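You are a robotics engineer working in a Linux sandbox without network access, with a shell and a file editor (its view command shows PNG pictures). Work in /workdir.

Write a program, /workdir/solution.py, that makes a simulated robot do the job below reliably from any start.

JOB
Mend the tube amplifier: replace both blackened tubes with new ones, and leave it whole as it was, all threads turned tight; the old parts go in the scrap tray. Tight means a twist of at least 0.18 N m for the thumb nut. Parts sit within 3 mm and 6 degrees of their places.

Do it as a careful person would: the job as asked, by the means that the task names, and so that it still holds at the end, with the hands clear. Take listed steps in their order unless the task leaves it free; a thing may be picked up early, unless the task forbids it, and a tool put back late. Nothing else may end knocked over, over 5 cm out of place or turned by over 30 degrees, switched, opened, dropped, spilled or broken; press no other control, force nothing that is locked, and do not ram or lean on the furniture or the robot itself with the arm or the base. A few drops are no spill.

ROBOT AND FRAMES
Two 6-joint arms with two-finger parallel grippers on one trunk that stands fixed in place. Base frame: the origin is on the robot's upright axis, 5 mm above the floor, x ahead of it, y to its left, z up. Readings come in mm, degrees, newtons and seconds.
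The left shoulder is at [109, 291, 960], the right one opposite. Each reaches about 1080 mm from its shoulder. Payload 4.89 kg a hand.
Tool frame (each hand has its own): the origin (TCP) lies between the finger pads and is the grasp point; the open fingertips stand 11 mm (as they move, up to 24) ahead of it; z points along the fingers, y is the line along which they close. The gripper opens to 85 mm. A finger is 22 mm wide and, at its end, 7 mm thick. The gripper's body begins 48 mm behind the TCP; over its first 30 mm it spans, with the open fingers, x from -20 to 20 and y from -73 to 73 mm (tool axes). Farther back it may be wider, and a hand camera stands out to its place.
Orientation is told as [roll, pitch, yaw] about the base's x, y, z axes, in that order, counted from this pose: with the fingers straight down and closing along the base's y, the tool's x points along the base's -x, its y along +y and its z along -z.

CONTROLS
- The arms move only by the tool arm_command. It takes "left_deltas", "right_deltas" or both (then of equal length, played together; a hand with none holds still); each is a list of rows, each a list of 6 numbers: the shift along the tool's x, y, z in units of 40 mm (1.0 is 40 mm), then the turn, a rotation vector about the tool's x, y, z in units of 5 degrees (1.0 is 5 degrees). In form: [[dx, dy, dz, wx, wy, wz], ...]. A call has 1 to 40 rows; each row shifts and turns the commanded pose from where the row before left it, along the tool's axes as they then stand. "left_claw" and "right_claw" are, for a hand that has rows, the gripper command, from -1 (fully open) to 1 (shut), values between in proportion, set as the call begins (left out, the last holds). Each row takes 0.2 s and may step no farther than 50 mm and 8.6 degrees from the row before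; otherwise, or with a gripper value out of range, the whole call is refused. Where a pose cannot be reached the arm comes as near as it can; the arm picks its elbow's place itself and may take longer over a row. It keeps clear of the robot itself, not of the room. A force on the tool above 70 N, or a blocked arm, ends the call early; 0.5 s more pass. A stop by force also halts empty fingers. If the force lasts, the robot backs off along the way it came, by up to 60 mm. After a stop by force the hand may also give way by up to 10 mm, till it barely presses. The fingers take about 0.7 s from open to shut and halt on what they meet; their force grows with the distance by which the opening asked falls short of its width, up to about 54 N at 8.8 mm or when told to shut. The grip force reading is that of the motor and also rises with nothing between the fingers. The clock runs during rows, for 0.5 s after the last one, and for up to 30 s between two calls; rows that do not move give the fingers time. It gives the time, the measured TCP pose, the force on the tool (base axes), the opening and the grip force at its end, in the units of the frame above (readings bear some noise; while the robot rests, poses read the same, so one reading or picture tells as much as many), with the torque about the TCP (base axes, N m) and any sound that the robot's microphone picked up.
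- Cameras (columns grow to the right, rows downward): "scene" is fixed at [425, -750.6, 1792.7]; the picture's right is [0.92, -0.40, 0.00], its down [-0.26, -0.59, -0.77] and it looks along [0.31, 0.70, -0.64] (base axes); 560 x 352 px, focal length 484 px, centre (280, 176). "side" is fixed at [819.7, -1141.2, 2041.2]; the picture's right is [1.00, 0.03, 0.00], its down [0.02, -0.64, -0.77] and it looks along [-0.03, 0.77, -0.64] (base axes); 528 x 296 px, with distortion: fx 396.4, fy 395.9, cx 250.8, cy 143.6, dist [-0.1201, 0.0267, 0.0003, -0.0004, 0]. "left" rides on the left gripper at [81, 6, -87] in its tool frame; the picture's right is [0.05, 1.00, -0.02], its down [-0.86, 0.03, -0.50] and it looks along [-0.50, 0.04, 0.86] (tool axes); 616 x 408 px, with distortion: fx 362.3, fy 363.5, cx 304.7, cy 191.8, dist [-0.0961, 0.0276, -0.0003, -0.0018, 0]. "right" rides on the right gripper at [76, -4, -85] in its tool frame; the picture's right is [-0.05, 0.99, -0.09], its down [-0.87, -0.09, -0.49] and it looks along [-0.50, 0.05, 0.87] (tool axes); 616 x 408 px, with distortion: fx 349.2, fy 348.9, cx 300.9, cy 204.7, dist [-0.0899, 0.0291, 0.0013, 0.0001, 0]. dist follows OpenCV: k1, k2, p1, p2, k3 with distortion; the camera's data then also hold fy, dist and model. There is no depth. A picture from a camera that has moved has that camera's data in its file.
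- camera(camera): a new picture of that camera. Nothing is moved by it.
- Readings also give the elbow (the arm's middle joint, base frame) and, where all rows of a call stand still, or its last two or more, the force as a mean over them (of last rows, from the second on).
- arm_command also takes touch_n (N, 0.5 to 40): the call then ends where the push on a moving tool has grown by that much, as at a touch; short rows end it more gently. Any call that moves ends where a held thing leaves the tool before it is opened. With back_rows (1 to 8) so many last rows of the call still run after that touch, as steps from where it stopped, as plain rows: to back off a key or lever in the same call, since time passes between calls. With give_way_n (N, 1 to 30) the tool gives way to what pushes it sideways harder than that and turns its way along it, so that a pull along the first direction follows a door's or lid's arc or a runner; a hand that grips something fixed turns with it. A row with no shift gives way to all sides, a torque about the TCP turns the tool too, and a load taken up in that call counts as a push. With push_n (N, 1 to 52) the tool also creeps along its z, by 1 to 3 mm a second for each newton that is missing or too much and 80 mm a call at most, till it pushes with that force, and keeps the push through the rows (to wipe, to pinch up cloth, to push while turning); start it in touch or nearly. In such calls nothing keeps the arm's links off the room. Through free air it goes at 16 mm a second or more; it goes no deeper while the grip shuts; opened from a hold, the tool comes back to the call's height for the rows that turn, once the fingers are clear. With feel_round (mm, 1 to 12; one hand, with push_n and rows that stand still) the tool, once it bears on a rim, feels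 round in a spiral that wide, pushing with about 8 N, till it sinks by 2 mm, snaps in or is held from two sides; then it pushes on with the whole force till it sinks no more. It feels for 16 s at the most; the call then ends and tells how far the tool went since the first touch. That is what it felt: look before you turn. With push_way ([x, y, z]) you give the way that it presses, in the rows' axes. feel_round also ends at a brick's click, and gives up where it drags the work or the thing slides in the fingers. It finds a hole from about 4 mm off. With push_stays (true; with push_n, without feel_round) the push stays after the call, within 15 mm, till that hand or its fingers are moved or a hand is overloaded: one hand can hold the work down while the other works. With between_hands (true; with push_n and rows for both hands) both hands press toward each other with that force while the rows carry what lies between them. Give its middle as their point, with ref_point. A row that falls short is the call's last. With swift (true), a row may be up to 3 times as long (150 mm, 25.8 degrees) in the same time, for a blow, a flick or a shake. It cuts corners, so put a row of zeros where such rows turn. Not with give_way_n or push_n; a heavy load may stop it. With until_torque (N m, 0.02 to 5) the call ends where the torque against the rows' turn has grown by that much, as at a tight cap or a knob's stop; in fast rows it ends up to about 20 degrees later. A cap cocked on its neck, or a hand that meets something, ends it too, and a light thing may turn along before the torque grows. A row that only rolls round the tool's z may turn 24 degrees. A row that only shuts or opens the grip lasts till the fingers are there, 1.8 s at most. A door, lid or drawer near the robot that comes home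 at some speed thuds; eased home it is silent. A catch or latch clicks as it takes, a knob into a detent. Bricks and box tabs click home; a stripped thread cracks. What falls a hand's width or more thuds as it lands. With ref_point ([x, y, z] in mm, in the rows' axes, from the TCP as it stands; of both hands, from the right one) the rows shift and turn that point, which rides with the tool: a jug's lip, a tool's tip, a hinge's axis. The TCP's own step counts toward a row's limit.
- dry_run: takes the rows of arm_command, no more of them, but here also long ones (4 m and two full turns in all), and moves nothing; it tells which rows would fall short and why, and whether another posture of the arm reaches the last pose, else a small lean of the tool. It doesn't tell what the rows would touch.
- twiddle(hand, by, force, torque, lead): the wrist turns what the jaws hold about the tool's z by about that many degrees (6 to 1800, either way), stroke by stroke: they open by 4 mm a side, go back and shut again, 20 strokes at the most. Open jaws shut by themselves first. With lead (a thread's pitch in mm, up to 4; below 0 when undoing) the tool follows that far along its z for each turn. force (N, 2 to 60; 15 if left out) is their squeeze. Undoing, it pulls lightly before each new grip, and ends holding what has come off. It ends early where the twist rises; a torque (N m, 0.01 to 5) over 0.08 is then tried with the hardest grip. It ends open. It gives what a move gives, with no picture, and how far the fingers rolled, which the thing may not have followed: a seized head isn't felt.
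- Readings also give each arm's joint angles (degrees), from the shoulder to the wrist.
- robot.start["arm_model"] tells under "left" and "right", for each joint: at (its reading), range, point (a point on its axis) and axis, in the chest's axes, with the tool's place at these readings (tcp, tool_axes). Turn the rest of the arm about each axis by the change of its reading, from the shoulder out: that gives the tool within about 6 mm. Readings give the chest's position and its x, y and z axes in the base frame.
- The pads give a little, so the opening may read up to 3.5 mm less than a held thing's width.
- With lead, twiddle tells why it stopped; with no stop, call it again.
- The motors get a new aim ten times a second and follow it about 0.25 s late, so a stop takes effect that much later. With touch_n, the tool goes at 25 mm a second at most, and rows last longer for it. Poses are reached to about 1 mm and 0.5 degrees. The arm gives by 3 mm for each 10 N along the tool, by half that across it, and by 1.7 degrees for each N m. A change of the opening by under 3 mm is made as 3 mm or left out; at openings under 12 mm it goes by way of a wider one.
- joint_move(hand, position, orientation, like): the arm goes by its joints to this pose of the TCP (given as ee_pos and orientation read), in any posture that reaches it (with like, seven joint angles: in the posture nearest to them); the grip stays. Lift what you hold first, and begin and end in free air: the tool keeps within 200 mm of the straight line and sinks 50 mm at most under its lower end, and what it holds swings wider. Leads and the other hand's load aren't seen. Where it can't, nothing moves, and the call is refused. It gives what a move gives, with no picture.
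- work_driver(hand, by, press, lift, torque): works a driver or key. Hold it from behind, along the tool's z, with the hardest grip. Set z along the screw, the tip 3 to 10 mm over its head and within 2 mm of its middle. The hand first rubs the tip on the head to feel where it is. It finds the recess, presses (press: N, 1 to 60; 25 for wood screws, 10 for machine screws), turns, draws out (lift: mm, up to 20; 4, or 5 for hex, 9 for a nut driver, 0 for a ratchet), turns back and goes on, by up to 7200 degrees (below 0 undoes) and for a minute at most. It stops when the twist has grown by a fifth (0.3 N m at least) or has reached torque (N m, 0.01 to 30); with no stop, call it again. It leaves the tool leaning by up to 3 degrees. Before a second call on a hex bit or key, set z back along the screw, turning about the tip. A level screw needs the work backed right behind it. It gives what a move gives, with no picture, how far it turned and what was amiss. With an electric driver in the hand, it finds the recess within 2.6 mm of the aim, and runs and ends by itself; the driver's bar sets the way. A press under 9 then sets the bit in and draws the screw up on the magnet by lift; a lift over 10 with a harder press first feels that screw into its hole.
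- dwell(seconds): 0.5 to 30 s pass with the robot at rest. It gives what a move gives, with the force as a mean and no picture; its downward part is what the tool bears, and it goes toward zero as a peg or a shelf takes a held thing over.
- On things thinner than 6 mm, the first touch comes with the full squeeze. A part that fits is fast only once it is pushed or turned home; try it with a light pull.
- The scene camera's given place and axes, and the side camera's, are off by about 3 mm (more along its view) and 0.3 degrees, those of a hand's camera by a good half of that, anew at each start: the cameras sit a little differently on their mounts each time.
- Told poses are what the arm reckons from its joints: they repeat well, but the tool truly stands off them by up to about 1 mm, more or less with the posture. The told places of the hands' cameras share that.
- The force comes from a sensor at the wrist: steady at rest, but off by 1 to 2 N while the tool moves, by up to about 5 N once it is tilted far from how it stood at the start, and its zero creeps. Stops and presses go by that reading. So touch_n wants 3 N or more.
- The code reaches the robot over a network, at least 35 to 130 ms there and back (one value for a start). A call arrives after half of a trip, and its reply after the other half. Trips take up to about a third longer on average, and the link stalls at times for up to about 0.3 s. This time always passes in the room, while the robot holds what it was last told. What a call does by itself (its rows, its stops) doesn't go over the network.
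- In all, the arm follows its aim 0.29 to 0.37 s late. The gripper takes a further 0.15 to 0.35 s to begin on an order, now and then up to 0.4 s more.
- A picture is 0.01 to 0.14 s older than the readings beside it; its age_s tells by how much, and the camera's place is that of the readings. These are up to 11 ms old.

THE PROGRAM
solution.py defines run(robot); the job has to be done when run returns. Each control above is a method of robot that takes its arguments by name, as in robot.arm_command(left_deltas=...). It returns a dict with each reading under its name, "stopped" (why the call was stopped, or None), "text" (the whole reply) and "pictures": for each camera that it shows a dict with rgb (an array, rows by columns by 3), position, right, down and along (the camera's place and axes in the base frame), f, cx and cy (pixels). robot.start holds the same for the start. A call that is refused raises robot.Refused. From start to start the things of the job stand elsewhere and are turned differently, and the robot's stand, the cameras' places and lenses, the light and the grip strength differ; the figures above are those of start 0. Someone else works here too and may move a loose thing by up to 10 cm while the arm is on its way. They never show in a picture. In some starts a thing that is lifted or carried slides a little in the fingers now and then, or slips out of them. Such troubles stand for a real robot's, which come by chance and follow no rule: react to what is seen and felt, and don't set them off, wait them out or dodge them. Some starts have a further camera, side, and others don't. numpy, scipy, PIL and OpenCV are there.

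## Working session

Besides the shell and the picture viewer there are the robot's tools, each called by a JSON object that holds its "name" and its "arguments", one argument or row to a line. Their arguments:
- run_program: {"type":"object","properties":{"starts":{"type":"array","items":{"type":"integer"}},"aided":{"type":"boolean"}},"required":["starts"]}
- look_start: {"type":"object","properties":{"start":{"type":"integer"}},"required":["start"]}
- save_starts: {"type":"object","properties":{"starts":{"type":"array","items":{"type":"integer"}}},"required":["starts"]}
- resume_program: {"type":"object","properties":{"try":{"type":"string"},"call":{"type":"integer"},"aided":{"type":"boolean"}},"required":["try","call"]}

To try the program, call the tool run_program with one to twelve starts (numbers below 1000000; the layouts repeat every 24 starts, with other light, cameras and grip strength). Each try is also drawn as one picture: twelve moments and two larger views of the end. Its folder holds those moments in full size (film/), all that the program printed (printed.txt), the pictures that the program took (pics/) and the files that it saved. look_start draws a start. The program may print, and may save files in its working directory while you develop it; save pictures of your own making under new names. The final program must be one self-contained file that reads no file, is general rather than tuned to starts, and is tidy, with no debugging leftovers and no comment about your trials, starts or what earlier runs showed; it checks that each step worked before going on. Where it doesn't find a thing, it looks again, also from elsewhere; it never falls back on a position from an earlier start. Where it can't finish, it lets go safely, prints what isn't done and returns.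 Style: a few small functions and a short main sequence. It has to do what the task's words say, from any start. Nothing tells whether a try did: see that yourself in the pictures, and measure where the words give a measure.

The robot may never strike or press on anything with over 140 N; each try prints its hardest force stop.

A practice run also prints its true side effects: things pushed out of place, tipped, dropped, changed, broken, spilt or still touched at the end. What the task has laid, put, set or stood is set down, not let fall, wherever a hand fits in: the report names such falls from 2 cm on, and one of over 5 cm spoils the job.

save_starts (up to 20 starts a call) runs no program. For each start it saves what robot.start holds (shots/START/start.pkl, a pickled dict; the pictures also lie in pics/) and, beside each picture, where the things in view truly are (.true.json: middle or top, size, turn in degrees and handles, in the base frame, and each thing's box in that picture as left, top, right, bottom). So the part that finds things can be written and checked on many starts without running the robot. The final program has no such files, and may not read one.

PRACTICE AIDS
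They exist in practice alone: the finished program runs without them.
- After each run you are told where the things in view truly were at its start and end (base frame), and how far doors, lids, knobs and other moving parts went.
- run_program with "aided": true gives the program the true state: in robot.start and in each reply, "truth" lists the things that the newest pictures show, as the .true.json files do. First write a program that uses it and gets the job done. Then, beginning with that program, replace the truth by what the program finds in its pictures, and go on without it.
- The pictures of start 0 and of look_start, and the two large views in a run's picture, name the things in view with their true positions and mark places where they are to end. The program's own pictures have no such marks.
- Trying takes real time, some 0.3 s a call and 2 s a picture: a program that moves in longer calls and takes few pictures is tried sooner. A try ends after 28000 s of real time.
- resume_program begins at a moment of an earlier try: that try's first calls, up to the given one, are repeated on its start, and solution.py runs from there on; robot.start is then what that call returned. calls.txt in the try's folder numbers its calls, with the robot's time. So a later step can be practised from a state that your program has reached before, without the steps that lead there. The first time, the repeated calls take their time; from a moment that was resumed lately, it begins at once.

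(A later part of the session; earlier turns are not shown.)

```bash
cd /workdir && cat src/a_geo.py src/b_arm.py src/c_pic.py
```

```text
"""Mend the tube amplifier: open it, swap both blackened tubes and close it again.

Lengths are in mm and angles in degrees.  A pose is a 4 x 4 matrix in the base frame.
"""
from contextlib import suppress
from functools import lru_cache
from itertools import product
from operator import itemgetter

import cv2
import numpy as np
from scipy import ndimage
from scipy.optimize import least_squares
from scipy.spatial import KDTree
from scipy.spatial.transform import Rotation

X, Y, Z = np.eye(3)


class Trouble(Exception):
    """A step did not work out."""


# ---------------------------------------------------------------- geometry

def unit(v):
    return v / np.linalg.norm(v, axis=-1, keepdims=True)


def shift(x=0.0, y=0.0, z=0.0):
    pose = np.eye(4)
    pose[:3, 3] = x, y, z
    return pose


def turn(axis, angle):
    pose = np.eye(4)
    pose[:3, :3] = cv2.Rodrigues(np.radians(angle) * np.asarray(axis, float))[0]
    return pose


def frame(origin, y, z):
    """The pose at origin with this z axis, and its y axis as near to y as can be."""
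    z = unit(z)
    x = unit(np.cross(y, z))
    pose = shift(*origin)
    pose[:3, :3] = np.column_stack([x, np.cross(z, x), z])
    return pose


def level(x, y, z, yaw=0.0):
    return shift(x, y, z) @ turn(Z, yaw)


def inv(pose):
    return np.linalg.inv(pose)


def at(pose, points=(0.0, 0.0, 0.0)):
    """Points of a pose's frame in the base frame; without points, its origin."""
    return np.asarray(points, float) @ pose[:3, :3].T + pose[:3, 3]


def bearing(v):
    return np.degrees(np.arctan2(v[1], v[0]))


def apart(a, b):
    return np.linalg.norm(at(a) - at(b))


def nudged(pose, step):
    """The pose after a shift (step[:3]) and a turn (step[3:6]) along its own axes."""
    return pose @ shift(*step[:3]) @ turn(step[3:6], 1.0)


def step_between(a, b):
    change = inv(a) @ b
    return np.r_[at(change), Rotation.from_matrix(change[:3, :3]).as_rotvec(degrees=True)]


def straight(start, end, stride):
    """Poses from start to end that lie at most stride and 7 degrees apart."""
    step = step_between(start, end)
    count = int(max(np.linalg.norm(step[:3]) / stride, np.linalg.norm(step[3:]) / 7)) + 1
    return [nudged(start, step * (i + 1) / count) for i in range(count)]


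def lattice(*ticks):
    return np.array(list(product(*ticks)), float)


FINGERS_DOWN = turn(Y, 180)

first = itemgetter(0)

# ---------------------------------------------------------------- arm model

ARM_BASE = np.array([60.0, 420.0, 960.0])     # of the left arm; the right one mirrors it
ARM_LENGTH, WRIST_ASIDE, WRIST_LINK, HAND_LENGTH = 815.0, 134.0, 100.0, 242.2
ROLL_LIMIT = 171.0
MIRROR = {"left": np.eye(4), "right": np.diag([1.0, -1.0, 1.0, 1.0])}


def posture_of(side, pose):
    """A tool pose as (swing of the arm, wrist's reach, wrist's height, pitch, side lean, roll)."""
    pose = MIRROR[side] @ pose @ MIRROR[side]
    wrist = at(pose, [0, 0, -HAND_LENGTH]) - ARM_BASE
    swing = bearing(wrist) + np.degrees(np.arcsin(min(1.0, WRIST_ASIDE / np.hypot(*wrist[:2]))))
    back = turn(Z, -swing)
    local, wrist = back @ pose, at(back, wrist)
    pitch, lean = np.arctan2(local[0, 2], -local[2, 2]), np.arcsin(np.clip(local[1, 2], -1, 1))
    roll = np.arctan2(-local[1, 0], local[1, 1])
    return np.array([swing, wrist[0] - WRIST_LINK * np.cos(pitch), wrist[2] - WRIST_LINK * np.sin(pitch),
                     *np.degrees([pitch, lean, roll])])


def wrist_of(posture):
    swing, reach, height, pitch = posture[:4]
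    return level(*ARM_BASE, swing) @ shift(reach, -WRIST_ASIDE, height) @ turn(Y, -pitch)


def pose_of(side, posture):
    hand = wrist_of(posture) @ shift(WRIST_LINK) @ turn(X, posture[4]) @ turn(Z, posture[5])
    return MIRROR[side] @ hand @ FINGERS_DOWN @ shift(z=HAND_LENGTH) @ MIRROR[side]


def reaches(side, pose):
    swing, reach, height, pitch, lean, roll = posture_of(side, pose)
    return (250 < np.hypot(reach, height) < ARM_LENGTH and -50 < pitch < 85 and abs(lean) < 62
            and abs(roll) < ROLL_LIMIT)


def fingertip(width):
    """How far the fingertips stand ahead of the TCP at this opening."""
    return np.sqrt(57.5 ** 2 - (width / 2 - 5.5) ** 2) - 33.2


def beads(start, end, radius, count):
    """A row of balls (x, y, z, radius)."""
    return np.linspace([*start, radius], [*end, radius], count)


def placed(pose, balls):
    return np.column_stack([at(pose, balls[:, :3]), balls[:, 3]])


PALM = np.vstack([beads((0, 0, -105), (0, 0, -262), 43, 7), beads((50, 0, -120), (88, 0, -104), 25, 3),
                  beads((0, -45, -75), (0, 45, -75), 21, 6)])


@lru_cache(maxsize=None)
def finger_balls(width):
    """Balls that fill the fingers and their links at this opening, in the tool frame."""
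    tip, pad, rows = fingertip(width), width / 2, []
    for x, y in product((-1, 0, 1), (-1, 1)):
        rows += [beads((7.8 * x, y * (pad + 3.4), tip - 3), (7.8 * x, y * (pad + 3.4), tip - 35), 3.4, 7),
                 beads((5 * x, y * (pad + 6), tip - 14), (7 * x, y * (pad + 10), tip - 38), 4, 4),
                 beads((12 * x, y * (pad + 8), tip - 45), (12 * x, y * 14, -75), 7.5, 4),
                 beads((6 * x, y * (pad + 25), tip - 51), (3 * x, y * 62, -76), 8, 4)]
    return np.vstack(rows)


def arm_balls(side, posture):
    """Balls that fill the wrist and the end of the forearm, in the base frame."""
    wrist = wrist_of(posture)
    links = np.vstack([beads((-20, 0, 0), (100, 0, 0), 42, 5), beads((0, 0, 0), (0, 145, 0), 42, 6)])
    slope = np.degrees(np.arctan2(posture[2], posture[1])
                       - np.arccos(min(1.0, np.hypot(*posture[1:3]) / ARM_LENGTH)))
    forearm = wrist @ turn(Y, posture[3] - slope)
    return placed(MIRROR[side], np.vstack([placed(wrist, links),
                                           placed(forearm, beads((0, 127, 0), (-240, 127, 0), 42, 8))]))


def block(pose, low, high, radius=0.0):
    """A solid: the box between two corners in a pose's frame, grown by a radius."""
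    low, high = np.array(low, float), np.array(high, float)
    return inv(pose @ shift(*(low + high) / 2)), (high - low) / 2, radius


def gaps(points, solids):
    """How far each point lies from the nearest solid."""
    intos, halves, radii = map(np.array, zip(*solids))
    beyond = np.abs(points @ intos[:, :3, :3].transpose(0, 2, 1) + intos[:, None, :3, 3]) - halves[:, None]
    outside = np.linalg.norm(np.maximum(beyond, 0), axis=2) + np.minimum(beyond.max(axis=2), 0)
    return (outside - radii[:, None]).min(axis=0)


def clearance(balls, solids):
    return (gaps(balls[:, :3], solids) - balls[:, 3]).min()


# ---------------------------------------------------------------- pictures

class Picture:
    """A camera's picture with the geometry to measure in it."""

    def __init__(self, shot):
        self.rgb = cv2.GaussianBlur(np.asarray(shot["rgb"], np.float32), (0, 0), 0.7)
        self.pose = frame(shot["position"], np.array(shot["down"]), np.array(shot["along"]))
        self.focal, self.centre = np.array([shot["f"], shot.get("fy", shot["f"])]), [shot["cx"], shot["cy"]]
        self.dist = shot.get("dist", np.zeros(5))

    def pixels(self, points):
        local = at(inv(self.pose), points)
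        depth = np.maximum(local[..., 2], 1.0)
        x, y = local[..., 0] / depth, local[..., 1] / depth
        k1, k2, p1, p2, k3 = self.dist
        r2 = np.minimum(x * x + y * y, 2.0)
        radial = 1 + r2 * (k1 + r2 * (k2 + r2 * k3)) + np.clip(2 * (p1 * y + p2 * x), -0.1, 0.1)
        return np.stack([x * radial + p2 * r2, y * radial + p1 * r2], axis=-1) * self.focal + self.centre

    def pitch(self, point):
        """The size of a pixel at a point."""
        return np.linalg.norm(point - at(self.pose)) / self.focal[0]

    def sample(self, pixels):
        """The colours at these pixels; NaN where nothing is seen."""
        places = [pixels[..., 1], pixels[..., 0]]
        return np.stack([ndimage.map_coordinates(self.rgb[..., c], places, order=1, cval=np.nan)
                         for c in range(3)], axis=-1)

    def colours(self, points):
        return self.sample(self.pixels(points))

    def plan(self, centre, span, cell):
        """The points of a level square grid round centre, and the colours seen at them."""
        ticks = np.arange(-round(span / cell), round(span / cell) + 1) * cell
        grid = np.stack(np.meshgrid(ticks, ticks, [0.0], indexing="ij"), axis=-1)[:, :, 0] + centre
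        return grid, self.colours(grid)

    def blot(self, balls):
        """Leave out what these balls cover."""
        for ball, pixel in zip(balls, self.pixels(balls[:, :3])):
            if np.abs(pixel).max() < 2000:
                radius = int((ball[3] + 1.5) / self.pitch(ball[:3]))
                cv2.circle(self.rgb, pixel.astype(int).tolist(), radius, [np.nan] * 3, -1)


def triangulate(pictures, sightings):
    """The point where the lines of sight meet; sightings holds a point on each of them."""
    eyes = np.array([at(picture.pose) for picture in pictures])
    across = [np.eye(3) - np.outer(ray, ray) for ray in unit(sightings - eyes)]
    return np.linalg.solve(sum(across), sum(a @ eye for a, eye in zip(across, eyes)))


def darkness(rgb):
    return -np.log(np.clip(rgb.mean(axis=-1), 60, 170))


def blueness(rgb):
    return np.log((rgb[..., 2] + 15) / (rgb[..., :2].mean(axis=-1) + 15))


def redness(rgb):
    return np.log((rgb[..., 0] + 20) / (rgb[..., 1] + 20))


def blur(values, sigma):
    """A Gaussian mean that leaves out NaN."""
    known = np.isfinite(values)
    total, weight = (cv2.GaussianBlur(a.astype(np.float32), (0, 0), sigma) for a in (np.nan_to_num(values), known))
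    return np.where(known, total / np.maximum(weight, 1e-6), np.nan)


def spots(picture, centre, span, radius, feature, count):
    """The places at centre's height where a patch of this radius stands out most by a feature."""
    grid, rgb = picture.plan(centre, span, radius / 6)
    excess = np.nan_to_num(blur(feature(rgb), 3.2) - blur(feature(rgb), 7.0))
    peaks = (excess == ndimage.maximum_filter(excess, 11)) & (excess > 0.03)
    return grid[peaks][np.argsort(-excess[peaks])[:count]]


def contrast(picture, values, bodies, margin):
    """How clearly the silhouette of some convex bodies stands out in a picture's values from a margin round it."""
    outlines = [picture.pixels(body) for body in bodies]
    rim, corners = int(margin / picture.pitch(bodies[0][0])) + 2, np.vstack(outlines)
    low, high = np.clip([corners.min(axis=0) - rim - 1, corners.max(axis=0) + rim + 2], 0, values.shape[::-1]).astype(int)
    share = min(1.0, np.prod(high - low) / np.prod(np.ptp(corners, axis=0) + 2 * rim))
    if share < 0.3:
        return 0.0
    values = values[low[1]:high[1], low[0]:high[0]]
    inside = np.zeros(values.shape, np.uint8)
    for outline in outlines:
        cv2.fillConvexPoly(inside, cv2.convexHull(((outline - low) * 16).astype(np.int32)), 1, shift=4)
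    around = cv2.dilate(inside, np.ones((2 * rim + 1,) * 2, np.uint8)) - inside
    means, spreads = np.transpose([np.ravel(cv2.meanStdDev(values, mask=mask)) for mask in (inside, around)])
    return share * around.any() * max(0.0, means[0] - means[1]) / np.sqrt(spreads @ spreads + 0.02)


def climb(merit, pose, stride, angle):
    """Improve a level pose by ever smaller shifts and turns: (merit, pose)."""
    best, steps = merit(pose), np.diag([stride] * 3 + [angle] * 3)[[0, 1, 5]]
    for size in (1, 0.5, 0.25, 0.12):
        before = None
        while best != before:
            before = best
            for step in np.vstack([steps, -steps]) * size:
                best, pose = max((best, pose), (merit(nudged(pose, step)), nudged(pose, step)), key=first)
    return best, pose


# ---------------------------------------------------------------- outlines

# An outline is an array of short strokes (n x 2 points) that lie along a thing's edges.

def line(start, end, count):
    points = np.linspace(start, end, count + 1)
    return np.stack([points[:-1], points[1:]], axis=1)


def circle(radius, z=0.0, y=0.0, count=24):
    angles, radius = line(0, 2 * np.pi, count), radius / np.cos(np.pi / count)
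    return np.stack([radius * np.cos(angles), radius * np.sin(angles) + y, np.full_like(angles, z)], axis=-1)


def rectangle(width, length, corner=4.0):
    x, y = width / 2, length / 2
    half = np.vstack([line((x, corner - y, 0), (x, y - corner, 0), int(length / 6)),
                      line((corner - x, y, 0), (x - corner, y, 0), int(width / 3))])
    return np.vstack([half, -half])


def flanks(eye, radius, low, high, count, y=0.0):
    """The sides of an upright cylinder as seen from a point."""
    x = radius * min(0.9, radius / np.hypot(eye[0], eye[1] - y))
    side = line((x, np.sqrt(radius ** 2 - x ** 2), low), (x, np.sqrt(radius ** 2 - x ** 2), high), count)
    return at(level(0, y, 0, bearing(eye - y * Y)), np.vstack([side, side * [1, -1, 1]]))


def sweep(picture, outline_from, pose, span, turns=(0,)):
    """The level shift (up to span) and the turn that lay an outline best on a picture's edges: (merit, pose).

    outline_from(eye) gives the outline in its own frame as it is seen from a point.
    """
    eye, centre = at(picture.pose), at(pose)
    cell = max(picture.pitch(centre), span / 130)
    poses = [shift(*centre) @ turn(Z, angle) @ shift(*-centre) @ pose for angle in turns]
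    rays = [at(p, outline_from(at(inv(p), eye))) - eye for p in poses]
    flats = [(eye - centre + ray * (centre - eye)[2] / ray[..., 2:])[..., :2] / cell for ray in rays]
    rim, reach = min(400, int(np.abs(np.vstack(flats)).max()) + 1), int(span / cell)
    slopes = np.gradient(np.sqrt(picture.plan(centre, (rim + reach) * cell, cell)[1]), axis=(0, 1))
    edges = np.array([np.linalg.norm(slopes[1] * np.cos(a) - slopes[0] * np.sin(a), axis=-1)
                      for a in np.radians(range(0, 180, 15))], np.float32)
    edges = ndimage.gaussian_filter(np.sqrt(np.minimum(np.nan_to_num(edges), 1.2)), (0, 0.8, 0.8))
    edges -= 0.7 * edges.mean(axis=0)
    found = []
    for turned, flat in zip(poses, flats):
        ways = np.round(bearing((flat[:, 1] - flat[:, 0]).T) / 15).astype(int) % 12
        cells = np.clip(np.round(flat.mean(axis=1)).astype(int) + rim, 0, 2 * rim)
        merit = sum(edges[way, i:i + 2 * reach + 1, j:j + 2 * reach + 1] for way, (i, j) in zip(ways, cells))
        best = np.array(np.unravel_index(merit.argmax(), merit.shape))
        found.append((merit.max() / len(flat), shift(*(best - reach) * cell) @ turned))
    return max(found, key=first)


def nearest_edges(picture, outline, reach):
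    """For each stroke the best edge within reach: its pixel, its normal and a weight, NaN where it is not in view."""
    ends = picture.pixels(outline)
    middles, normals = ends.mean(axis=1), unit((ends[:, 1] - ends[:, 0])[:, ::-1] * [1, -1] + 1e-9)
    span = max(2.5, reach / picture.pitch(outline.mean(axis=(0, 1))))
    offsets = np.arange(-int(4 * span) - 4, int(4 * span) + 5) / 4
    light = picture.sample(middles[:, None] + offsets[:, None] * normals[:, None]) ** 2
    tones = light / (light.mean(axis=1, keepdims=True) + 100) ** 0.75 / 4
    strength = ndimage.gaussian_filter1d(np.linalg.norm(tones[:, 8:] - tones[:, :-8], axis=-1), 1.5, axis=1)
    peaks = (strength[:, 1:-1] > strength[:, :-2]) & (strength[:, 1:-1] >= strength[:, 2:])
    merit = peaks * np.sqrt(strength[:, 1:-1]) * np.exp(-0.7 * (offsets[5:-5] / span) ** 2)
    pixels = middles + offsets[5:-5][merit.argmax(axis=1), None] * normals
    return pixels, normals, np.clip((merit.max(axis=1) - 0.45) / 0.7, 0, 1)


def fit(pictures, outline_from, pose, give, reaches=(2.5, 2.0, 1.2, 0.8)):
    """Fit a pose to the edges in the pictures: (share of the outline that lies on edges, pose).

    give tells how far the pose may be off along and about each of its axes.
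    """
    start, values = pose, np.zeros(6)
    for reach in reaches:
        outlines = [outline_from(at(inv(pose), at(picture.pose))) for picture in pictures]
        pixels, normals, weights = map(np.concatenate, zip(*(
            nearest_edges(picture, at(pose, outline), reach) for picture, outline in zip(pictures, outlines))))

        def misses(v):
            drawn = [picture.pixels(at(nudged(start, v * give), outline.mean(axis=1)))
                     for picture, outline in zip(pictures, outlines)]
            return ((np.vstack(drawn) - pixels) * normals).sum(axis=1)

        values = least_squares(lambda v: np.r_[misses(v) * np.nan_to_num(weights), np.tile(v, 16) / 2], values,
                               loss="cauchy", f_scale=reach).x
        pose = nudged(start, values * give)
    hits = (np.abs(misses(values)) < 1.3) * np.nan_to_num(weights)
    return hits.sum() / max(np.isfinite(weights).sum(), 0.7 * len(weights)), pose
```

```bash
cd /workdir && cat src/d_hand.py
```

```text
# ---------------------------------------------------------------- one hand

STILL = np.zeros(6)
OPEN = 85.0
REST = level(470, 400, 1150) @ FINGERS_DOWN
SIGHT = np.array([-0.40, 0.0, 0.92])      # the camera's line of sight past the fingers
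OPEN_PADS = np.vstack([line(*edge) * [1, k, 1] for k in (-1, 1) for edge in (
    ((-10.8, 42.65, -20), (-10.8, 42.65, 4), 10), ((-6, 42.65, 10.8), (6, 42.65, 10.8), 10),
    ((11, 43, 7.7), (11, 48, 7.7), 8), ((11, 49.15, 1), (11, 49.15, 6.5), 5))])


class Hand:
    """One arm with its gripper and camera, its latest readings and the part that it holds."""

    def __init__(self, robot, side):
        self.robot, self.side, self.base = robot, side, at(MIRROR[side], ARM_BASE)
        self.part, self.hold = None, None      # hold is the tool's pose in the frame of the part
        self.read(robot.start)
        picture = Picture(robot.start["pictures"][side])
        self.told_mount = inv(self.pose) @ picture.pose
        self.mount, self.mount_share = self.told_mount, 0.6
        self.calibrate(picture)

    def read(self, reply):
        side = self.side
        roll, pitch, yaw = reply[side + "_orientation"]
        self.pose = level(*reply[side + "_ee_pos"], yaw) @ turn(Y, pitch) @ turn(X, roll) @ FINGERS_DOWN
        self.force, self.torque = np.array(reply[side + "_wrist_force"]), np.array(reply[side + "_wrist_torque"])
        self.width, self.stopped, self.heard = reply[side + "_width"], reply["stopped"] or "", str(reply.get("heard"))

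    def play(self, steps, width=None, **feeling):
        """Run steps (mm and degrees along the tool's axes). A stop that was not felt for is trouble."""
        rows = (np.reshape(steps, (-1, 6)) / [40, 40, 40, 5, 5, 5]).tolist()
        claw = {} if width is None else {self.side + "_claw": float(np.clip(1 - 2 * width / OPEN, -1, 1))}
        for start in range(0, len(rows), 40):
            self.read(self.robot.arm_command(**{self.side + "_deltas": rows[start:start + 40]}, **claw, **feeling))
            if self.stopped and not feeling:
                raise Trouble(self.stopped)
            if self.stopped:
                break

    def grip(self, width):
        self.play([STILL], width)

    def follow(self, poses, **options):
        self.play([step_between(a, b) for a, b in zip([self.pose, *poses], poses)], **options)

    def move(self, goal, stride=30.0, **options):
        """Go straight to a pose, by at most stride a row."""
        self.follow([self.eased(pose) for pose in straight(self.pose, goal, stride)], **options)

    def settle(self, goal):
        """Go to a pose and take out what is left between the tool and it."""
        for _ in range(3):
            if np.abs(step_between(self.pose, self.eased(goal))).max() > 0.2:
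                self.move(goal, 15)

    def rise(self, height, stride=20.0):
        self.move(shift(z=height) @ self.pose, stride)

    def lower(self, goal, beyond):
        """Go down to a pose, and on by up to beyond, till something is touched: the height left over the pose."""
        near = shift(z=min(5, self.over(goal))) @ goal
        self.follow([self.eased(pose) for pose in straight(self.pose, near, 5) + straight(near, shift(z=-beyond) @ goal, 1.5)],
                    touch_n=4)
        return self.over(goal)

    def over(self, pose):
        return self.pose[2, 3] - pose[2, 3]

    def press(self, force, **feeling):
        self.play([STILL] * 10, push_n=force, push_way=(-self.pose[2, :3]).tolist(), **feeling)

    def is_anchored(self):
        """Whether what is held stands a light pull."""
        start = self.pose
        self.follow([shift(z=3) @ start] * 4)
        pull = self.force[2]
        self.follow([start] * 4)
        return self.force[2] - pull > 3

    def spin(self, angle, pace=23.0, pitch=0.0, **feeling):
        """Roll clockwise about the fingers, by pace a row, along a thread of this pitch."""
        count = int(abs(angle) / pace) + 1
        self.play([np.array([0, 0, pitch / 360, 0, 0, 1]) * angle / count] * count, **feeling)

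    def roll(self):
        """How far the wrist stands clockwise from the middle of its range."""
        return -MIRROR[self.side][1, 1] * posture_of(self.side, self.pose)[5]

    def eased(self, pose, pivot=20 * Z, most=45):
        """The pose, leaned away from the arm's base about a point of the tool as little as it takes to reach it."""
        axis = unit(np.cross(at(pose, pivot) - self.base, Z)) @ pose[:3, :3]
        leaned = (pose @ shift(*pivot) @ turn(axis, angle) @ shift(*-pivot) for angle in range(most))
        return next((option for option in leaned if reaches(self.side, option)), pose)

    def balls(self, pose, width):
        load = [placed(inv(self.hold), self.part.balls)] if self.part else []
        return np.vstack([placed(pose, np.vstack([PALM, finger_balls(width), *load])),
                          arm_balls(self.side, posture_of(self.side, pose))])

    def comfort(self, pose, width, solids):
        """How well the hand can take a pose among the solids; minus infinity if it cannot."""
        gap = clearance(self.balls(pose, width), solids) if reaches(self.side, self.eased(pose, most=5)) else 0
        if gap < 1:
            return -np.inf
        return min(gap, 6) - 6 * (not reaches(self.side, pose)) - abs(posture_of(self.side, pose)[5]) / 200

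    def route(self, goal, lifts):
        """Poses that lead to the goal, with the wrist raised by lifts after the start and before the end."""
        start, end = posture_of(self.side, self.pose), posture_of(self.side, goal)
        stops, poses = [start, start.copy(), end.copy(), end], []
        for stop, lift in zip(stops[1:3], lifts):
            stop[2] += lift
            stop[1] = min(stop[1], np.sqrt(ARM_LENGTH ** 2 - stop[2] ** 2))
        for a, b in zip(stops, stops[1:]):
            probes = [pose_of(self.side, posture) for posture in np.linspace(a, b, 6)]
            steps = 5 * np.array([step_between(p, q) for p, q in zip(probes, probes[1:])])
            count = max(np.linalg.norm(steps[:, :3], axis=1).max() / 36, np.linalg.norm(steps[:, 3:], axis=1).max() / 8)
            poses += [pose_of(self.side, posture) for posture in np.linspace(a, b, int(count + 0.999) + 1)[1:]]
        return poses or [goal]

    def travel(self, goal, solids, width=None):
        """Go to a pose by the lowest route that keeps clear of the solids."""
        span = max(self.width, width or 0)
        ends = [(pose, clearance(self.balls(pose, span), solids) - 2) for pose in (self.pose, goal)]
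        for lifts in sorted(product((0, 30, 70, 120, 180, 260), repeat=2), key=sum):
            poses = self.route(goal, lifts)
            halves = [nudged(a, step_between(a, b) / 2) for a, b in zip([self.pose, *poses], poses)]
            if all(clearance(self.balls(pose, span), solids) > min(18, *(gap + apart(pose, end) / 20 for end, gap in ends))
                   for pose in halves + poses):
                return self.follow(poses, width=width)
        raise Trouble("there is no clear way for the %s hand" % self.side)

    def calibrate(self, picture):
        """Find how the camera truly sits on the hand from the open fingers in its picture."""
        picture.pose = self.told_mount
        for depth in (-3, 0, 3):
            pose = sweep(picture, lambda eye: OPEN_PADS, shift(z=depth), 7)[1]
            share, pose = fit([picture], lambda eye: OPEN_PADS, pose, (9, 9, 9, 0, 0, 0.3), (1.5, 1.0, 0.7))
            if share > self.mount_share:
                self.mount, self.mount_share = inv(pose) @ self.told_mount, share

    def look(self):
        picture = Picture(self.robot.camera(camera=self.side)["pictures"][self.side])
        self.pose = picture.pose @ inv(self.told_mount)
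        if self.width > OPEN - 0.5 and self.mount_share < 0.9:
            self.calibrate(picture)
        picture.pose = self.pose @ self.mount
        picture.blot(placed(self.pose, finger_balls(self.width)))
        return picture
```

```bash
cd /workdir && cat src/e_parts.py
```

```text
# ---------------------------------------------------------------- the things of the job

# Measures are nominal: each is multiplied by the scale that is measured between the nuts.
# Heights are counted from the deck of the chassis.
STUD_Y, SOCKET_Y = 60.2, 26.0
MAT, SOCKET_TOP, SHOULDER, BAR_TOP, CAGE_TOP, STUD_TOP = -50.3, 11.7, 89.5, 99.0, 104.7, 114.7
PITCH, TIGHT = 1.0, 0.26      # the nuts' thread in mm, and the twist in N m to which they are turned


class Thing:
    """Something with a flat top; its frame has its origin in the middle of that top."""

    turns = range(-90, 90, 2)      # the turns that a search tries
    give = (4, 4, 8, 3, 3, 4)      # how far a fit may move it
    least_share = 0.6              # how much of its outline must be seen
    fitted, seen_by = False, None

    def __init__(self, scale, pose=None, seat=None):
        self.scale, self.pose, self.seat = scale, pose, seat
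        self.size = np.multiply(self.SIZE, scale)
        points = lattice(*(np.linspace(-length / 2 + 3, length / 2 - 3, int(length / 26) + 2) for length in self.size))
        self.balls = np.column_stack([points - self.size / 2 * Z, np.full(len(points), 4)])

    def outline(self, eye):
        return self.edges(eye / self.scale) * self.scale

    def solids(self):
        return [block(self.pose, self.size * [-0.5, -0.5, -1], self.size * [0.5, 0.5, 0])]

    def resting(self, point, yaw):
        return level(*point + self.size * Z, yaw)

    def refit(self, picture, pose, span, turns=(0,), give=None):
        return fit([picture], self.outline, sweep(picture, self.outline, pose, span, turns)[1], give or self.give)

    def search(self, picture, near, span):
        """The best match within span of a point at the mat's height, on the mat or beside it: (share, pose)."""
        yaw = 0 if self.pose is None else bearing(self.pose[:, 0])
        return max((self.refit(picture, self.resting(near - drop * Z, yaw), span, self.turns) for drop in (0, 9)), key=first)


class Stand(Thing):
    name, SIZE = "tube stand", (45.0, 107.0, 13.0)

    def edges(self, eye):
        return np.vstack([rectangle(*self.SIZE[:2]), circle(10, y=-29), circle(10, y=29)])


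class Tray(Thing):
    name, SIZE = "scrap tray", (1.0, 1.0, 32.0)

    def solids(self):
        x, y, height = self.size * [0.5, 0.5, 1]
        return [block(self.pose @ turn(Z, angle), (*low, -height), (x, y, 0))
                for angle in (0, 180) for low in ((x - 5, -y), (-x, y - 5))]

    def search(self, picture, near, span):
        """The blue rectangle; its size is measured too."""
        for spot in spots(picture, near + 30 * Z, span, 75, blueness, 2):
            grid, rgb = picture.plan(spot, 130, 1.0)
            blue = blueness(rgb)
            middle = (np.median(blue[115:145, 115:145]) + np.nanpercentile(blue, 65)) / 2
            patches = ndimage.label(ndimage.binary_opening(blue > middle, iterations=2))[0]
            patch = ndimage.binary_fill_holes((patches == patches[130, 130]) & (patches > 0))
            if patch.any() and np.isfinite(blue[ndimage.binary_dilation(patch, iterations=3)]).all():
                centre, sides, yaw = cv2.minAreaRect(grid[patch][:, :2].astype(np.float32))
                if 95 < min(sides) and max(sides) < 160:
                    self.size[:2] = sides
                    return patch.sum() / np.prod(sides) - 0.25, level(*centre, spot[2], yaw)
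        return 0.0, None


class Chassis(Thing):
    """Its frame has its origin on the deck between the sockets, and y toward the transformers."""

    name, SIZE = "chassis", (134.6, 174.0, -MAT)
    turns, give, least_share = range(-25, 26), (4, 4, 0.5, 0, 0, 3), 0.5
    cover = ()      # the solids that hide parts of it

    def solids(self):
        boxes = [((-80, -87, MAT), (68, 164, 0), 0), ((-58, 97, 0), (58, 156, 53), 0)]
        for y in (-STUD_Y, STUD_Y):
            boxes += [((0, y, 0), (0, y, SHOULDER - 3), 5), ((0, y, 0), (0, y, STUD_TOP - 2), 3)]
        return [block(self.pose, *(np.multiply(measure, self.scale) for measure in box)) for box in boxes]

    def edges(self, eye):
        edges = [rectangle(134.6, 250.8) + (0, 38.4, -2.5)]
        for k in (-1, 1):
            edges += [rectangle(28, 56.4) + (31.1 * k, 127, 52.2), flanks(eye, 5, 15, SHOULDER - 2, 10, STUD_Y * k),
                      flanks(eye, 2.9, SHOULDER + 2, STUD_TOP - 2, 14, STUD_Y * k),
                      circle(17, SOCKET_TOP, SOCKET_Y * k), circle(4.2, SOCKET_TOP, SOCKET_Y * k, 12)]
        edges = np.vstack(edges)
        rays = edges[:, 0] + np.arange(8, 130, 6)[:, None, None] * unit(eye - edges[:, 0])
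        free = gaps(at(self.pose, rays.reshape(-1, 3) * self.scale), [*self.solids(), *self.cover])
        return edges[free.reshape(len(rays), -1).min(axis=0) > 0]


class Part(Thing):
    """A part of the amplifier that slips over the two studs; seat is its pose in the chassis' frame."""

    slack = 12.0                   # how much wider than the part the fingers open
    play = (1, 8, 4, 8, 1, 1.5)    # how far it may lie off in the fingers
    spins = (0,)                   # the turns about its z that leave it the same
    low = True                     # whether the fingertips come down to what it lies on

    def edges(self, eye):
        return np.vstack([rectangle(*self.SIZE[:2]), *(circle(3.6, y=y, count=20) for y in (-STUD_Y, STUD_Y))])

    def holds(self):
        """The ways to take it: (merit, its pose as the hold sees it, the tool's pose in its frame)."""
        height = fingertip(self.size[0]) - min(self.size[2] - 1.5, 20)
        return [(0, self.pose @ turn(Z, spin), level(0, 0, height, yaw) @ FINGERS_DOWN)
                for spin in self.spins for yaw in (-90, 90)]

    def loosen(self, hand):
        hand.rise(self.travel, 12)

    def fasten(self, hand, goal):
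        self.enter(hand, goal)
        if abs(hand.over(goal)) > 3:
            raise Trouble("the %s does not go down on the studs" % self.name)

    def enter(self, hand, goal):
        """Lower it to its seat, and feel for the way in if it stops on a rim."""
        above = shift(z=self.entry + 5) @ goal
        if hand.lower(above, 0) > 3:
            raise Trouble("something is in the way of the %s" % self.name)
        hand.settle(above)
        if hand.lower(goal, 4) > 3:
            hand.press(10, feel_round=4)


class Cage(Part):
    name, SIZE = "cage", (54.4, 157.2, CAGE_TOP)
    travel, entry = 130, 12        # over its seat: the height that clears all, and that at which it meets the studs
    parking, low = (-20, 400, MAT), False


class Bar(Part):
    name, SIZE = "retainer bar", (21.4, 140.0, BAR_TOP - SHOULDER)
    travel, entry = 45, 26
    parking = (0, 260, MAT)


class Nut(Part):
    name, SIZE = "thumb nut", (25.2, 25.2, 12.6)
    turns, spins, play = (0,), range(0, 180, 30), (1, 8, 2, 4, 0, 0)
    travel, entry = 30, 10
    parking = (-90, 250, MAT)

    def edges(self, eye):
        return np.vstack([circle(12.6, count=36), circle(3.2, count=12)])

    def loosen(self, hand):
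        for _ in range(14):
            hand.grip(self.size[0] + 9)
            hand.spin(160 - hand.roll())
            hand.grip(self.size[0] - 5)
            hand.spin(-320, pitch=PITCH)
            if not hand.is_anchored():
                return hand.rise(self.travel, 8)
        raise Trouble("the thumb nut does not come off")

    def fasten(self, hand, goal):
        goal = goal @ inv(hand.hold) @ turn(Z, hand.roll() + 160) @ hand.hold
        hand.spin(-160 - hand.roll())
        hand.settle(shift(z=self.entry + 5) @ goal)
        hand.lower(shift(z=self.entry) @ goal, 8)
        hand.spin(320, 8, push_n=6)
        if not hand.is_anchored():
            raise Trouble("the thumb nut does not take the thread")
        for _ in range(12):
            hand.grip(self.size[0] + 9)
            hand.spin(-160 - hand.roll())
            hand.grip(self.size[0] - 3)
            hand.spin(320, 23 if hand.over(goal) > 3 else 8, PITCH, until_torque=0.1)
            if hand.stopped:
                break
        hand.grip(self.size[0] + 9)
        hand.read(hand.robot.twiddle(hand=hand.side, by=360, force=30, torque=TIGHT, lead=PITCH))


class Tube(Part):
    """A tube's frame has its origin in the middle of its base, and z toward the glass top."""

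    SIZE = (28.8, 28.8, 87.8)
    BASE, GRIP, DOME, TOP = 10.2, 40.0, 53.5, 65.3
    turns, spins = range(0, 360, 4), range(0, 360, 10)
    give, play = (5, 5, 5, 7, 7, 0), (4, 1, 8, 2, 12, 0)
    slack, travel, entry = 10.0, 35, 12
    parking = (-30, -380, MAT)

    def __init__(self, scale, pose=None, seat=None):
        super().__init__(scale, pose, seat)
        self.balls = np.vstack([beads(-2 * Z, 51 * Z, 15, 6), beads(-18 * Z, -14 * Z, 5, 2)]) * scale

    def edges(self, eye):
        rims = np.vstack([circle(15.2, z) for z in (-self.BASE, self.BASE - 0.3)])
        squash = np.array([1, 1, (self.TOP - self.DOME) / 14.4])
        dome = at(frame(0 * Z, np.cross(Z, eye), (eye - self.DOME * Z) / squash), circle(14.4)) * squash
        return np.vstack([flanks(eye, 15.4, -9, 9, 10), flanks(eye, 14.4, 14, 52, 14), flanks(eye, 3.7, -21, -18, 2),
                          rims[unit(rims.mean(axis=1)[:, :2]) @ unit(eye[:2]) > 0.15],
                          dome[dome[:, :, 2].min(axis=1) > 0] + self.DOME * Z])

    def solids(self):
        return [block(self.pose, -6 * Z * self.scale, 51 * Z * self.scale, 15.4 * self.scale)]

    def resting(self, point, yaw):
        return level(*point + 15 * self.scale * Z, yaw) @ turn(Y, -90)

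    @property
    def low(self):
        return self.pose[2, 2] < 0.7

    def hold(self, height, slant, roll, flip):
        """The tool at a slant to the axis, with its tips as far past it as the ground under a lying tube allows."""
        a, r = np.radians([slant, abs(roll)])
        bite = ((12.8 * self.scale - 23 * np.sin(r)) / np.cos(r) - 9.5 * abs(np.cos(a))) / max(np.sin(a), 0.2)
        return (shift(z=height * self.scale) @ turn(Y, slant) @ FINGERS_DOWN @ turn(Z, flip)
                @ shift(z=bite - fingertip(self.size[0])))

    def holds(self):
        if not self.low:
            return [(-abs(slant - self.slants[0]) / 15, self.pose @ turn(Z, spin), self.hold(self.GRIP, slant, 0, 180))
                    for slant, spin in product(self.slants, self.spins)]
        upward = self.pose @ turn(Z, bearing(self.pose[2]))
        return [(-abs(abs(slant - 90) - 30) / 15 - (roll / 11) ** 2 - abs(height - self.GRIP) / 10,
                 upward @ turn(Z, roll), self.hold(height, slant, roll, 180 * (slant < 90)))
                for height, slant, roll in product((self.GRIP, 25), (35, 45, 55, 65, 75, 89, 91, 105, 120, 135, 145),
                                                   (0, -10, 10, -20, 20, -30, 30))]

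    def loosen(self, hand):
        hand.rise(self.travel, 45)

    def fasten(self, hand, goal):
        self.enter(hand, goal)
        hand.press(35)
        if not hand.is_anchored():
            raise Trouble("the tube does not go into its socket")


class OldTube(Tube):
    name, slants, least_share = "blackened tube", (55, 45, 65), 0.45


class NewTube(Tube):
    name, slants = "new tube", (25, 10, 40, 55)

    def search(self, picture, near, span):
        """Its red base shows where to look; it may lie or stand."""
        found = [(0.0, None)]
        for spot in spots(picture, near + 11 * Z, span, 17, redness, 6):
            ray = (at(picture.pose) - spot) / (at(picture.pose) - spot)[2]
            for share, pose in (self.refit(picture, level(*spot) @ turn(Y, -90), 7, self.turns),
                                self.refit(picture, level(*spot + 11 * ray), 18)):
                facing = pose @ turn(Z, bearing(at(inv(pose), at(picture.pose))))
                base, glass = (np.median(redness(picture.colours(at(facing, lattice([13], [-7, 0, 7], heights)))))
                               for heights in ((-5, 0, 5), (35, 42, 49)))
                found.append((share * (base - glass > 0.25), pose))
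        return max(found, key=first)
```

```bash
cd /workdir && cat src/f_bench.py
```

```text
# ---------------------------------------------------------------- the bench

WORKPLACE = np.array([750.0, 100.0, 800.0])      # the middle of the region in which the amplifier's deck is sought
AROUND = ((60, 400), (-60, 310), (-50, -230), (40, -370), (170, -120), (190, 130), (220, -330), (-130, 40))


def spot_amplifier(pictures):
    """The rough pose of the chassis, from the dark silhouette of its cage and transformers: (merit, pose)."""
    bodies = [lattice((-27, 27), (-78, 78), (0, CAGE_TOP)), *(lattice((7 * k, 53 * k), (97, 154), (0, 52)) for k in (-1, 1))]
    shades = [np.nan_to_num(darkness(picture.rgb), nan=-5) for picture in pictures]

    def merit(pose):
        return sum(contrast(*view, [at(pose, body) for body in bodies], 15) for view in zip(pictures, shades))

    places = np.vstack([spots(picture, WORKPLACE + 52 * Z, 750, 80, darkness, 5) for picture in pictures]) - 52 * Z
    starts = [sorted((level(*place, yaw) for yaw in range(0, 360, 20)), key=merit)[-3:] for place in places]
    return max((climb(merit, start, 16, 10) for start in sum(starts, [])), key=first, default=(0, None))


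def find_nuts(picture, rough):
    """Points on the lines of sight to the two nuts on the cage."""
    nuts = np.array([[0, STUD_Y, 0], [0, -STUD_Y, 0]])
    edges = np.vstack([rectangle(*Cage.SIZE[:2]) - 13 * Z, *(Nut(1).edges(Z) + nut for nut in nuts)])
    pose = max((sweep(picture, lambda eye: edges, rough @ shift(z=CAGE_TOP + height), 35, range(-8, 9))
                for height in range(-15, 42, 4)), key=first)[1]
    shares, poses = zip(*(Nut(1).refit(picture, pose @ shift(*nut), 3, give=(9, 9, 9, 0, 0, 0)) for nut in nuts))
    if min(shares) < 0.5:
        raise Trouble("the two thumb nuts are not seen")
    return np.array([at(pose) for pose in poses])


def bare_ground(picture, centre):
    """The points of a plan round centre that show plain, bright ground."""
    grid, rgb = picture.plan(centre, 300, 3)
    slope = np.linalg.norm(np.gradient(np.log(rgb + 20), axis=(0, 1)), axis=(0, 3))
    room = ndimage.distance_transform_edt(np.pad((slope < 0.06) & (rgb.max(axis=2) > 70), 1))[1:-1, 1:-1] * 3
    return grid[room > 14]


class Bench:
    """The two hands, and all that has been found on the bench."""

    def __init__(self, robot):
        self.robot, self.hands = robot, [Hand(robot, side) for side in MIRROR]
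        self.chassis, self.things, self.bare = None, [], []

    def point(self, *measures):
        """A point that is given by nominal measures in the chassis' frame."""
        return at(self.chassis.pose, np.multiply(measures, self.chassis.scale))

    def ground(self, point):
        """The point at the mat's height under another one."""
        return np.r_[point[:2], self.point(0, 0, MAT)[2]]

    def solids(self, but=None, floor=-25):
        ground = block(shift(*self.point(0, 0, MAT)), (-2000, -2000, -500), (2000, 2000, floor))
        return sum((thing.solids() for thing in [self.chassis, *self.things] if thing is not but), [ground])

    def nearest_hand(self, point):
        return min(self.hands, key=lambda hand: np.linalg.norm(point - hand.base))

    def rest(self, hand):
        pose = MIRROR[hand.side] @ REST @ MIRROR[hand.side]
        if apart(hand.pose, pose) > 100:
            hand.travel(pose, self.solids(floor=30), OPEN)

    def travel(self, hand, goal, width=None):
        """Take a hand to a pose, with the other one out of the way."""
        self.rest(self.hands[hand is self.hands[0]])
        hand.travel(hand.eased(goal), self.solids(hand.part, floor=30), width)

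    def view(self, target, distance, yaw):
        """A picture of a point from about this far off; yaw is counted from the front of the chassis."""
        hand = self.nearest_hand(target)
        for farther, swerve in product((0, 40, 90, 160), (0, -25, 25, -60, 60)):
            aim = at(hand.mount) + (distance + farther) * SIGHT
            pose = level(*target, bearing(self.chassis.pose[:, 0]) + yaw + swerve) @ FINGERS_DOWN @ shift(*-aim)
            pose = hand.eased(pose, aim)
            if reaches(hand.side, pose) and clearance(hand.balls(pose, OPEN), self.solids(floor=30)) > 30:
                self.travel(hand, pose, OPEN)
                return hand.look()
        raise Trouble("no camera can be brought to %s" % np.round(target))

    def find_amplifier(self, pictures):
        """Measure the closed amplifier: where it stands and how large it is."""
        merit, rough = spot_amplifier(pictures)
        if merit < 0.8:
            raise Trouble("the amplifier is not seen")
        self.chassis, self.things = Chassis(1.0, rough), [Cage(1.2, rough @ shift(z=1.2 * CAGE_TOP))]
        views = [self.view(self.point(0, 0, CAGE_TOP), 220, yaw) for yaw in (-65, 0, 65)]
        left, right = (triangulate(views, sightings) for sightings in zip(*(find_nuts(view, rough) for view in views)))
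        scale = np.hypot(*(left - right)[:2]) / (2 * STUD_Y)
        top = frame((left + right) / 2 - 13.3 * scale * Z, left - right, Z)
        top = fit(views, lambda eye: rectangle(*Cage.SIZE[:2]) * scale, top, (0, 0, 5, 0, 0, 0))[1]
        transformers = lattice((-35, -27, 27, 35), (115, 130, 145), [52]) * scale
        pose = min((top @ level(0, 0, -CAGE_TOP * scale, yaw) for yaw in (0, 180)),
                   key=lambda way: np.nanmean([view.colours(at(way, transformers)) for view in views]))
        self.chassis, self.things = Chassis(scale, pose), []

    def fitted(self, kind, y, height):
        """A part that sits on the chassis."""
        seat = shift(0, y * self.chassis.scale, height * self.chassis.scale)
        part = kind(self.chassis.scale, self.chassis.pose @ seat, seat)
        part.fitted = True
        self.things.append(part)
        return part

    def measure_chassis(self):
        """See where the chassis stands now, with all that sits on it."""
        chassis, parts = self.chassis, [thing for thing in self.things if thing.fitted]
        chassis.cover = [solid for part in parts for solid in part.solids()]
        for yaws, span in (((-55, 55), 25), ((0, 70), 120), ((-70, 0), 120)):
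            views = [self.view(self.point(0, 10, 70), 200 + span, yaw) for yaw in yaws]
            share, pose = max((fit(views, chassis.outline, chassis.refit(view, chassis.pose, span, chassis.turns)[1],
                                   chassis.give) for view in views), key=first)
            if share > chassis.least_share:
                for part in parts:
                    part.pose = pose @ inv(chassis.pose) @ part.pose
                chassis.pose = pose
                return
        raise Trouble("the chassis is not seen")

    def spot(self, thing, picture, near, span):
        """Search a picture for a thing, leaving out the other parts; tells whether it is there."""
        for other in self.things:
            if other is not thing and type(other) is type(thing):
                picture.blot(placed(other.pose, other.balls + [0, 0, 0, 2]))
        share, pose = thing.search(picture, self.ground(near), span)
        if share > thing.least_share:
            thing.pose = pose
            self.things += [thing] * (thing not in self.things)
        return share > thing.least_share

    def look_round(self, needed, wanted=()):
        """Look round the chassis till the needed things are found, noting the wanted ones and the bare ground."""
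        missing = [*needed, *wanted]
        for count, (yaw, (x, y)) in enumerate(product((0, -90, 90), AROUND)):
            centre = self.point(x, y, MAT)
            with suppress(Trouble):
                picture = self.view(centre, 400, yaw)
                self.bare.append(bare_ground(picture, centre))
                missing = [thing for thing in missing if not self.spot(thing, picture, centre, 260)]
            if count >= 3 and not set(needed) & set(missing):
                return
        raise Trouble("the %s is not found" % missing[0].name)

    def locate(self, thing):
        """Find a thing again: near where it was, or else anywhere on the bench."""
        if thing.fitted:
            return self.measure_chassis()
        near = self.ground(at(thing.pose))
        if not any(self.spot(thing, self.view(near, 320, yaw), near, 140) for yaw in (0, -90, 90)):
            self.look_round([thing])

    def free_places(self, part):
        """Poses in which a part lies on bare ground, well away from all else: (merit, pose)."""
        bare, solids, places = KDTree(np.vstack(self.bare)[:, :2]), self.solids(part, floor=-100), []
        for offset in sorted(lattice(range(-200, 201, 25), range(-200, 201, 25), [0]), key=np.linalg.norm):
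            for yaw in range(0, 360, 30) if isinstance(part, Tube) else (0, -90, 90):
                pose = part.resting(self.point(*part.parking + offset), bearing(self.chassis.pose[:, 0]) + yaw)
                balls = placed(pose, part.balls)
                if bare.query(balls[:, :2], distance_upper_bound=3)[0].max() < 3 and clearance(balls, solids) > 28:
                    places.append((-np.linalg.norm(offset) / 60, pose))
        return places

    def tray_places(self, tube, tray):
        """Poses in which a tube lies in the tray; those to one side, which leave room for another, count more."""
        solids, places = self.solids(tube), []
        for yaw, aside, ahead, tilt in product((0, 90, 180, 270), (-30, -24, -18, 0, 18, 24, 30), (0, 8), (0, 12)):
            floor = tray.pose @ level(0, 0, -26, yaw)
            pose = floor @ tube.resting(np.array([21 + ahead, aside, 1]), 0) @ turn(Y, tilt)
            gap = clearance(placed(pose, tube.balls), solids)
            if gap > 2:
                places.append((min(gap, 6) + min(abs(aside), 24) / 4 - tilt / 6, pose))
        return sorted(places, key=first, reverse=True)

    def seats(self, part):
        return [(0, self.chassis.pose @ part.seat @ turn(Z, spin)) for spin in part.spins]

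    def best_place(self, hand, part, hold, places):
        """The place, of those given best first, that a hand serves best with this hold: (merit, pose)."""
        solids, best = self.solids(part), (-np.inf, None)
        for merit, pose in places:
            if merit + 6 > best[0]:
                best = max(best, (merit + hand.comfort(pose @ hold, part.size[0] + 7, solids), pose), key=first)
        return best

    def plan(self, part, places):
        """How to bring a part to one of the places: (hand, its pose as the hold sees it, hold, place) or None."""
        solids, best, known = self.solids(part), (-np.inf, None), {}
        takes = [(merit + hand.comfort(pose @ hold, part.size[0] + part.slack, solids)
                  - (hand is not self.nearest_hand(at(self.chassis.pose))), hand, pose, hold)
                 for hand, (merit, pose, hold) in product(self.hands, part.holds())]
        for merit, hand, pose, hold in sorted(takes, key=first, reverse=True):
            if places and merit + places[0][0] + 5 > best[0]:
                key = hand.side, hold.tobytes()
                if key not in known:
                    known[key] = self.best_place(hand, part, hold, places)
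                best = max(best, (merit + known[key][0], (hand, pose, hold, known[key][1])), key=first)
        return best[1]
```

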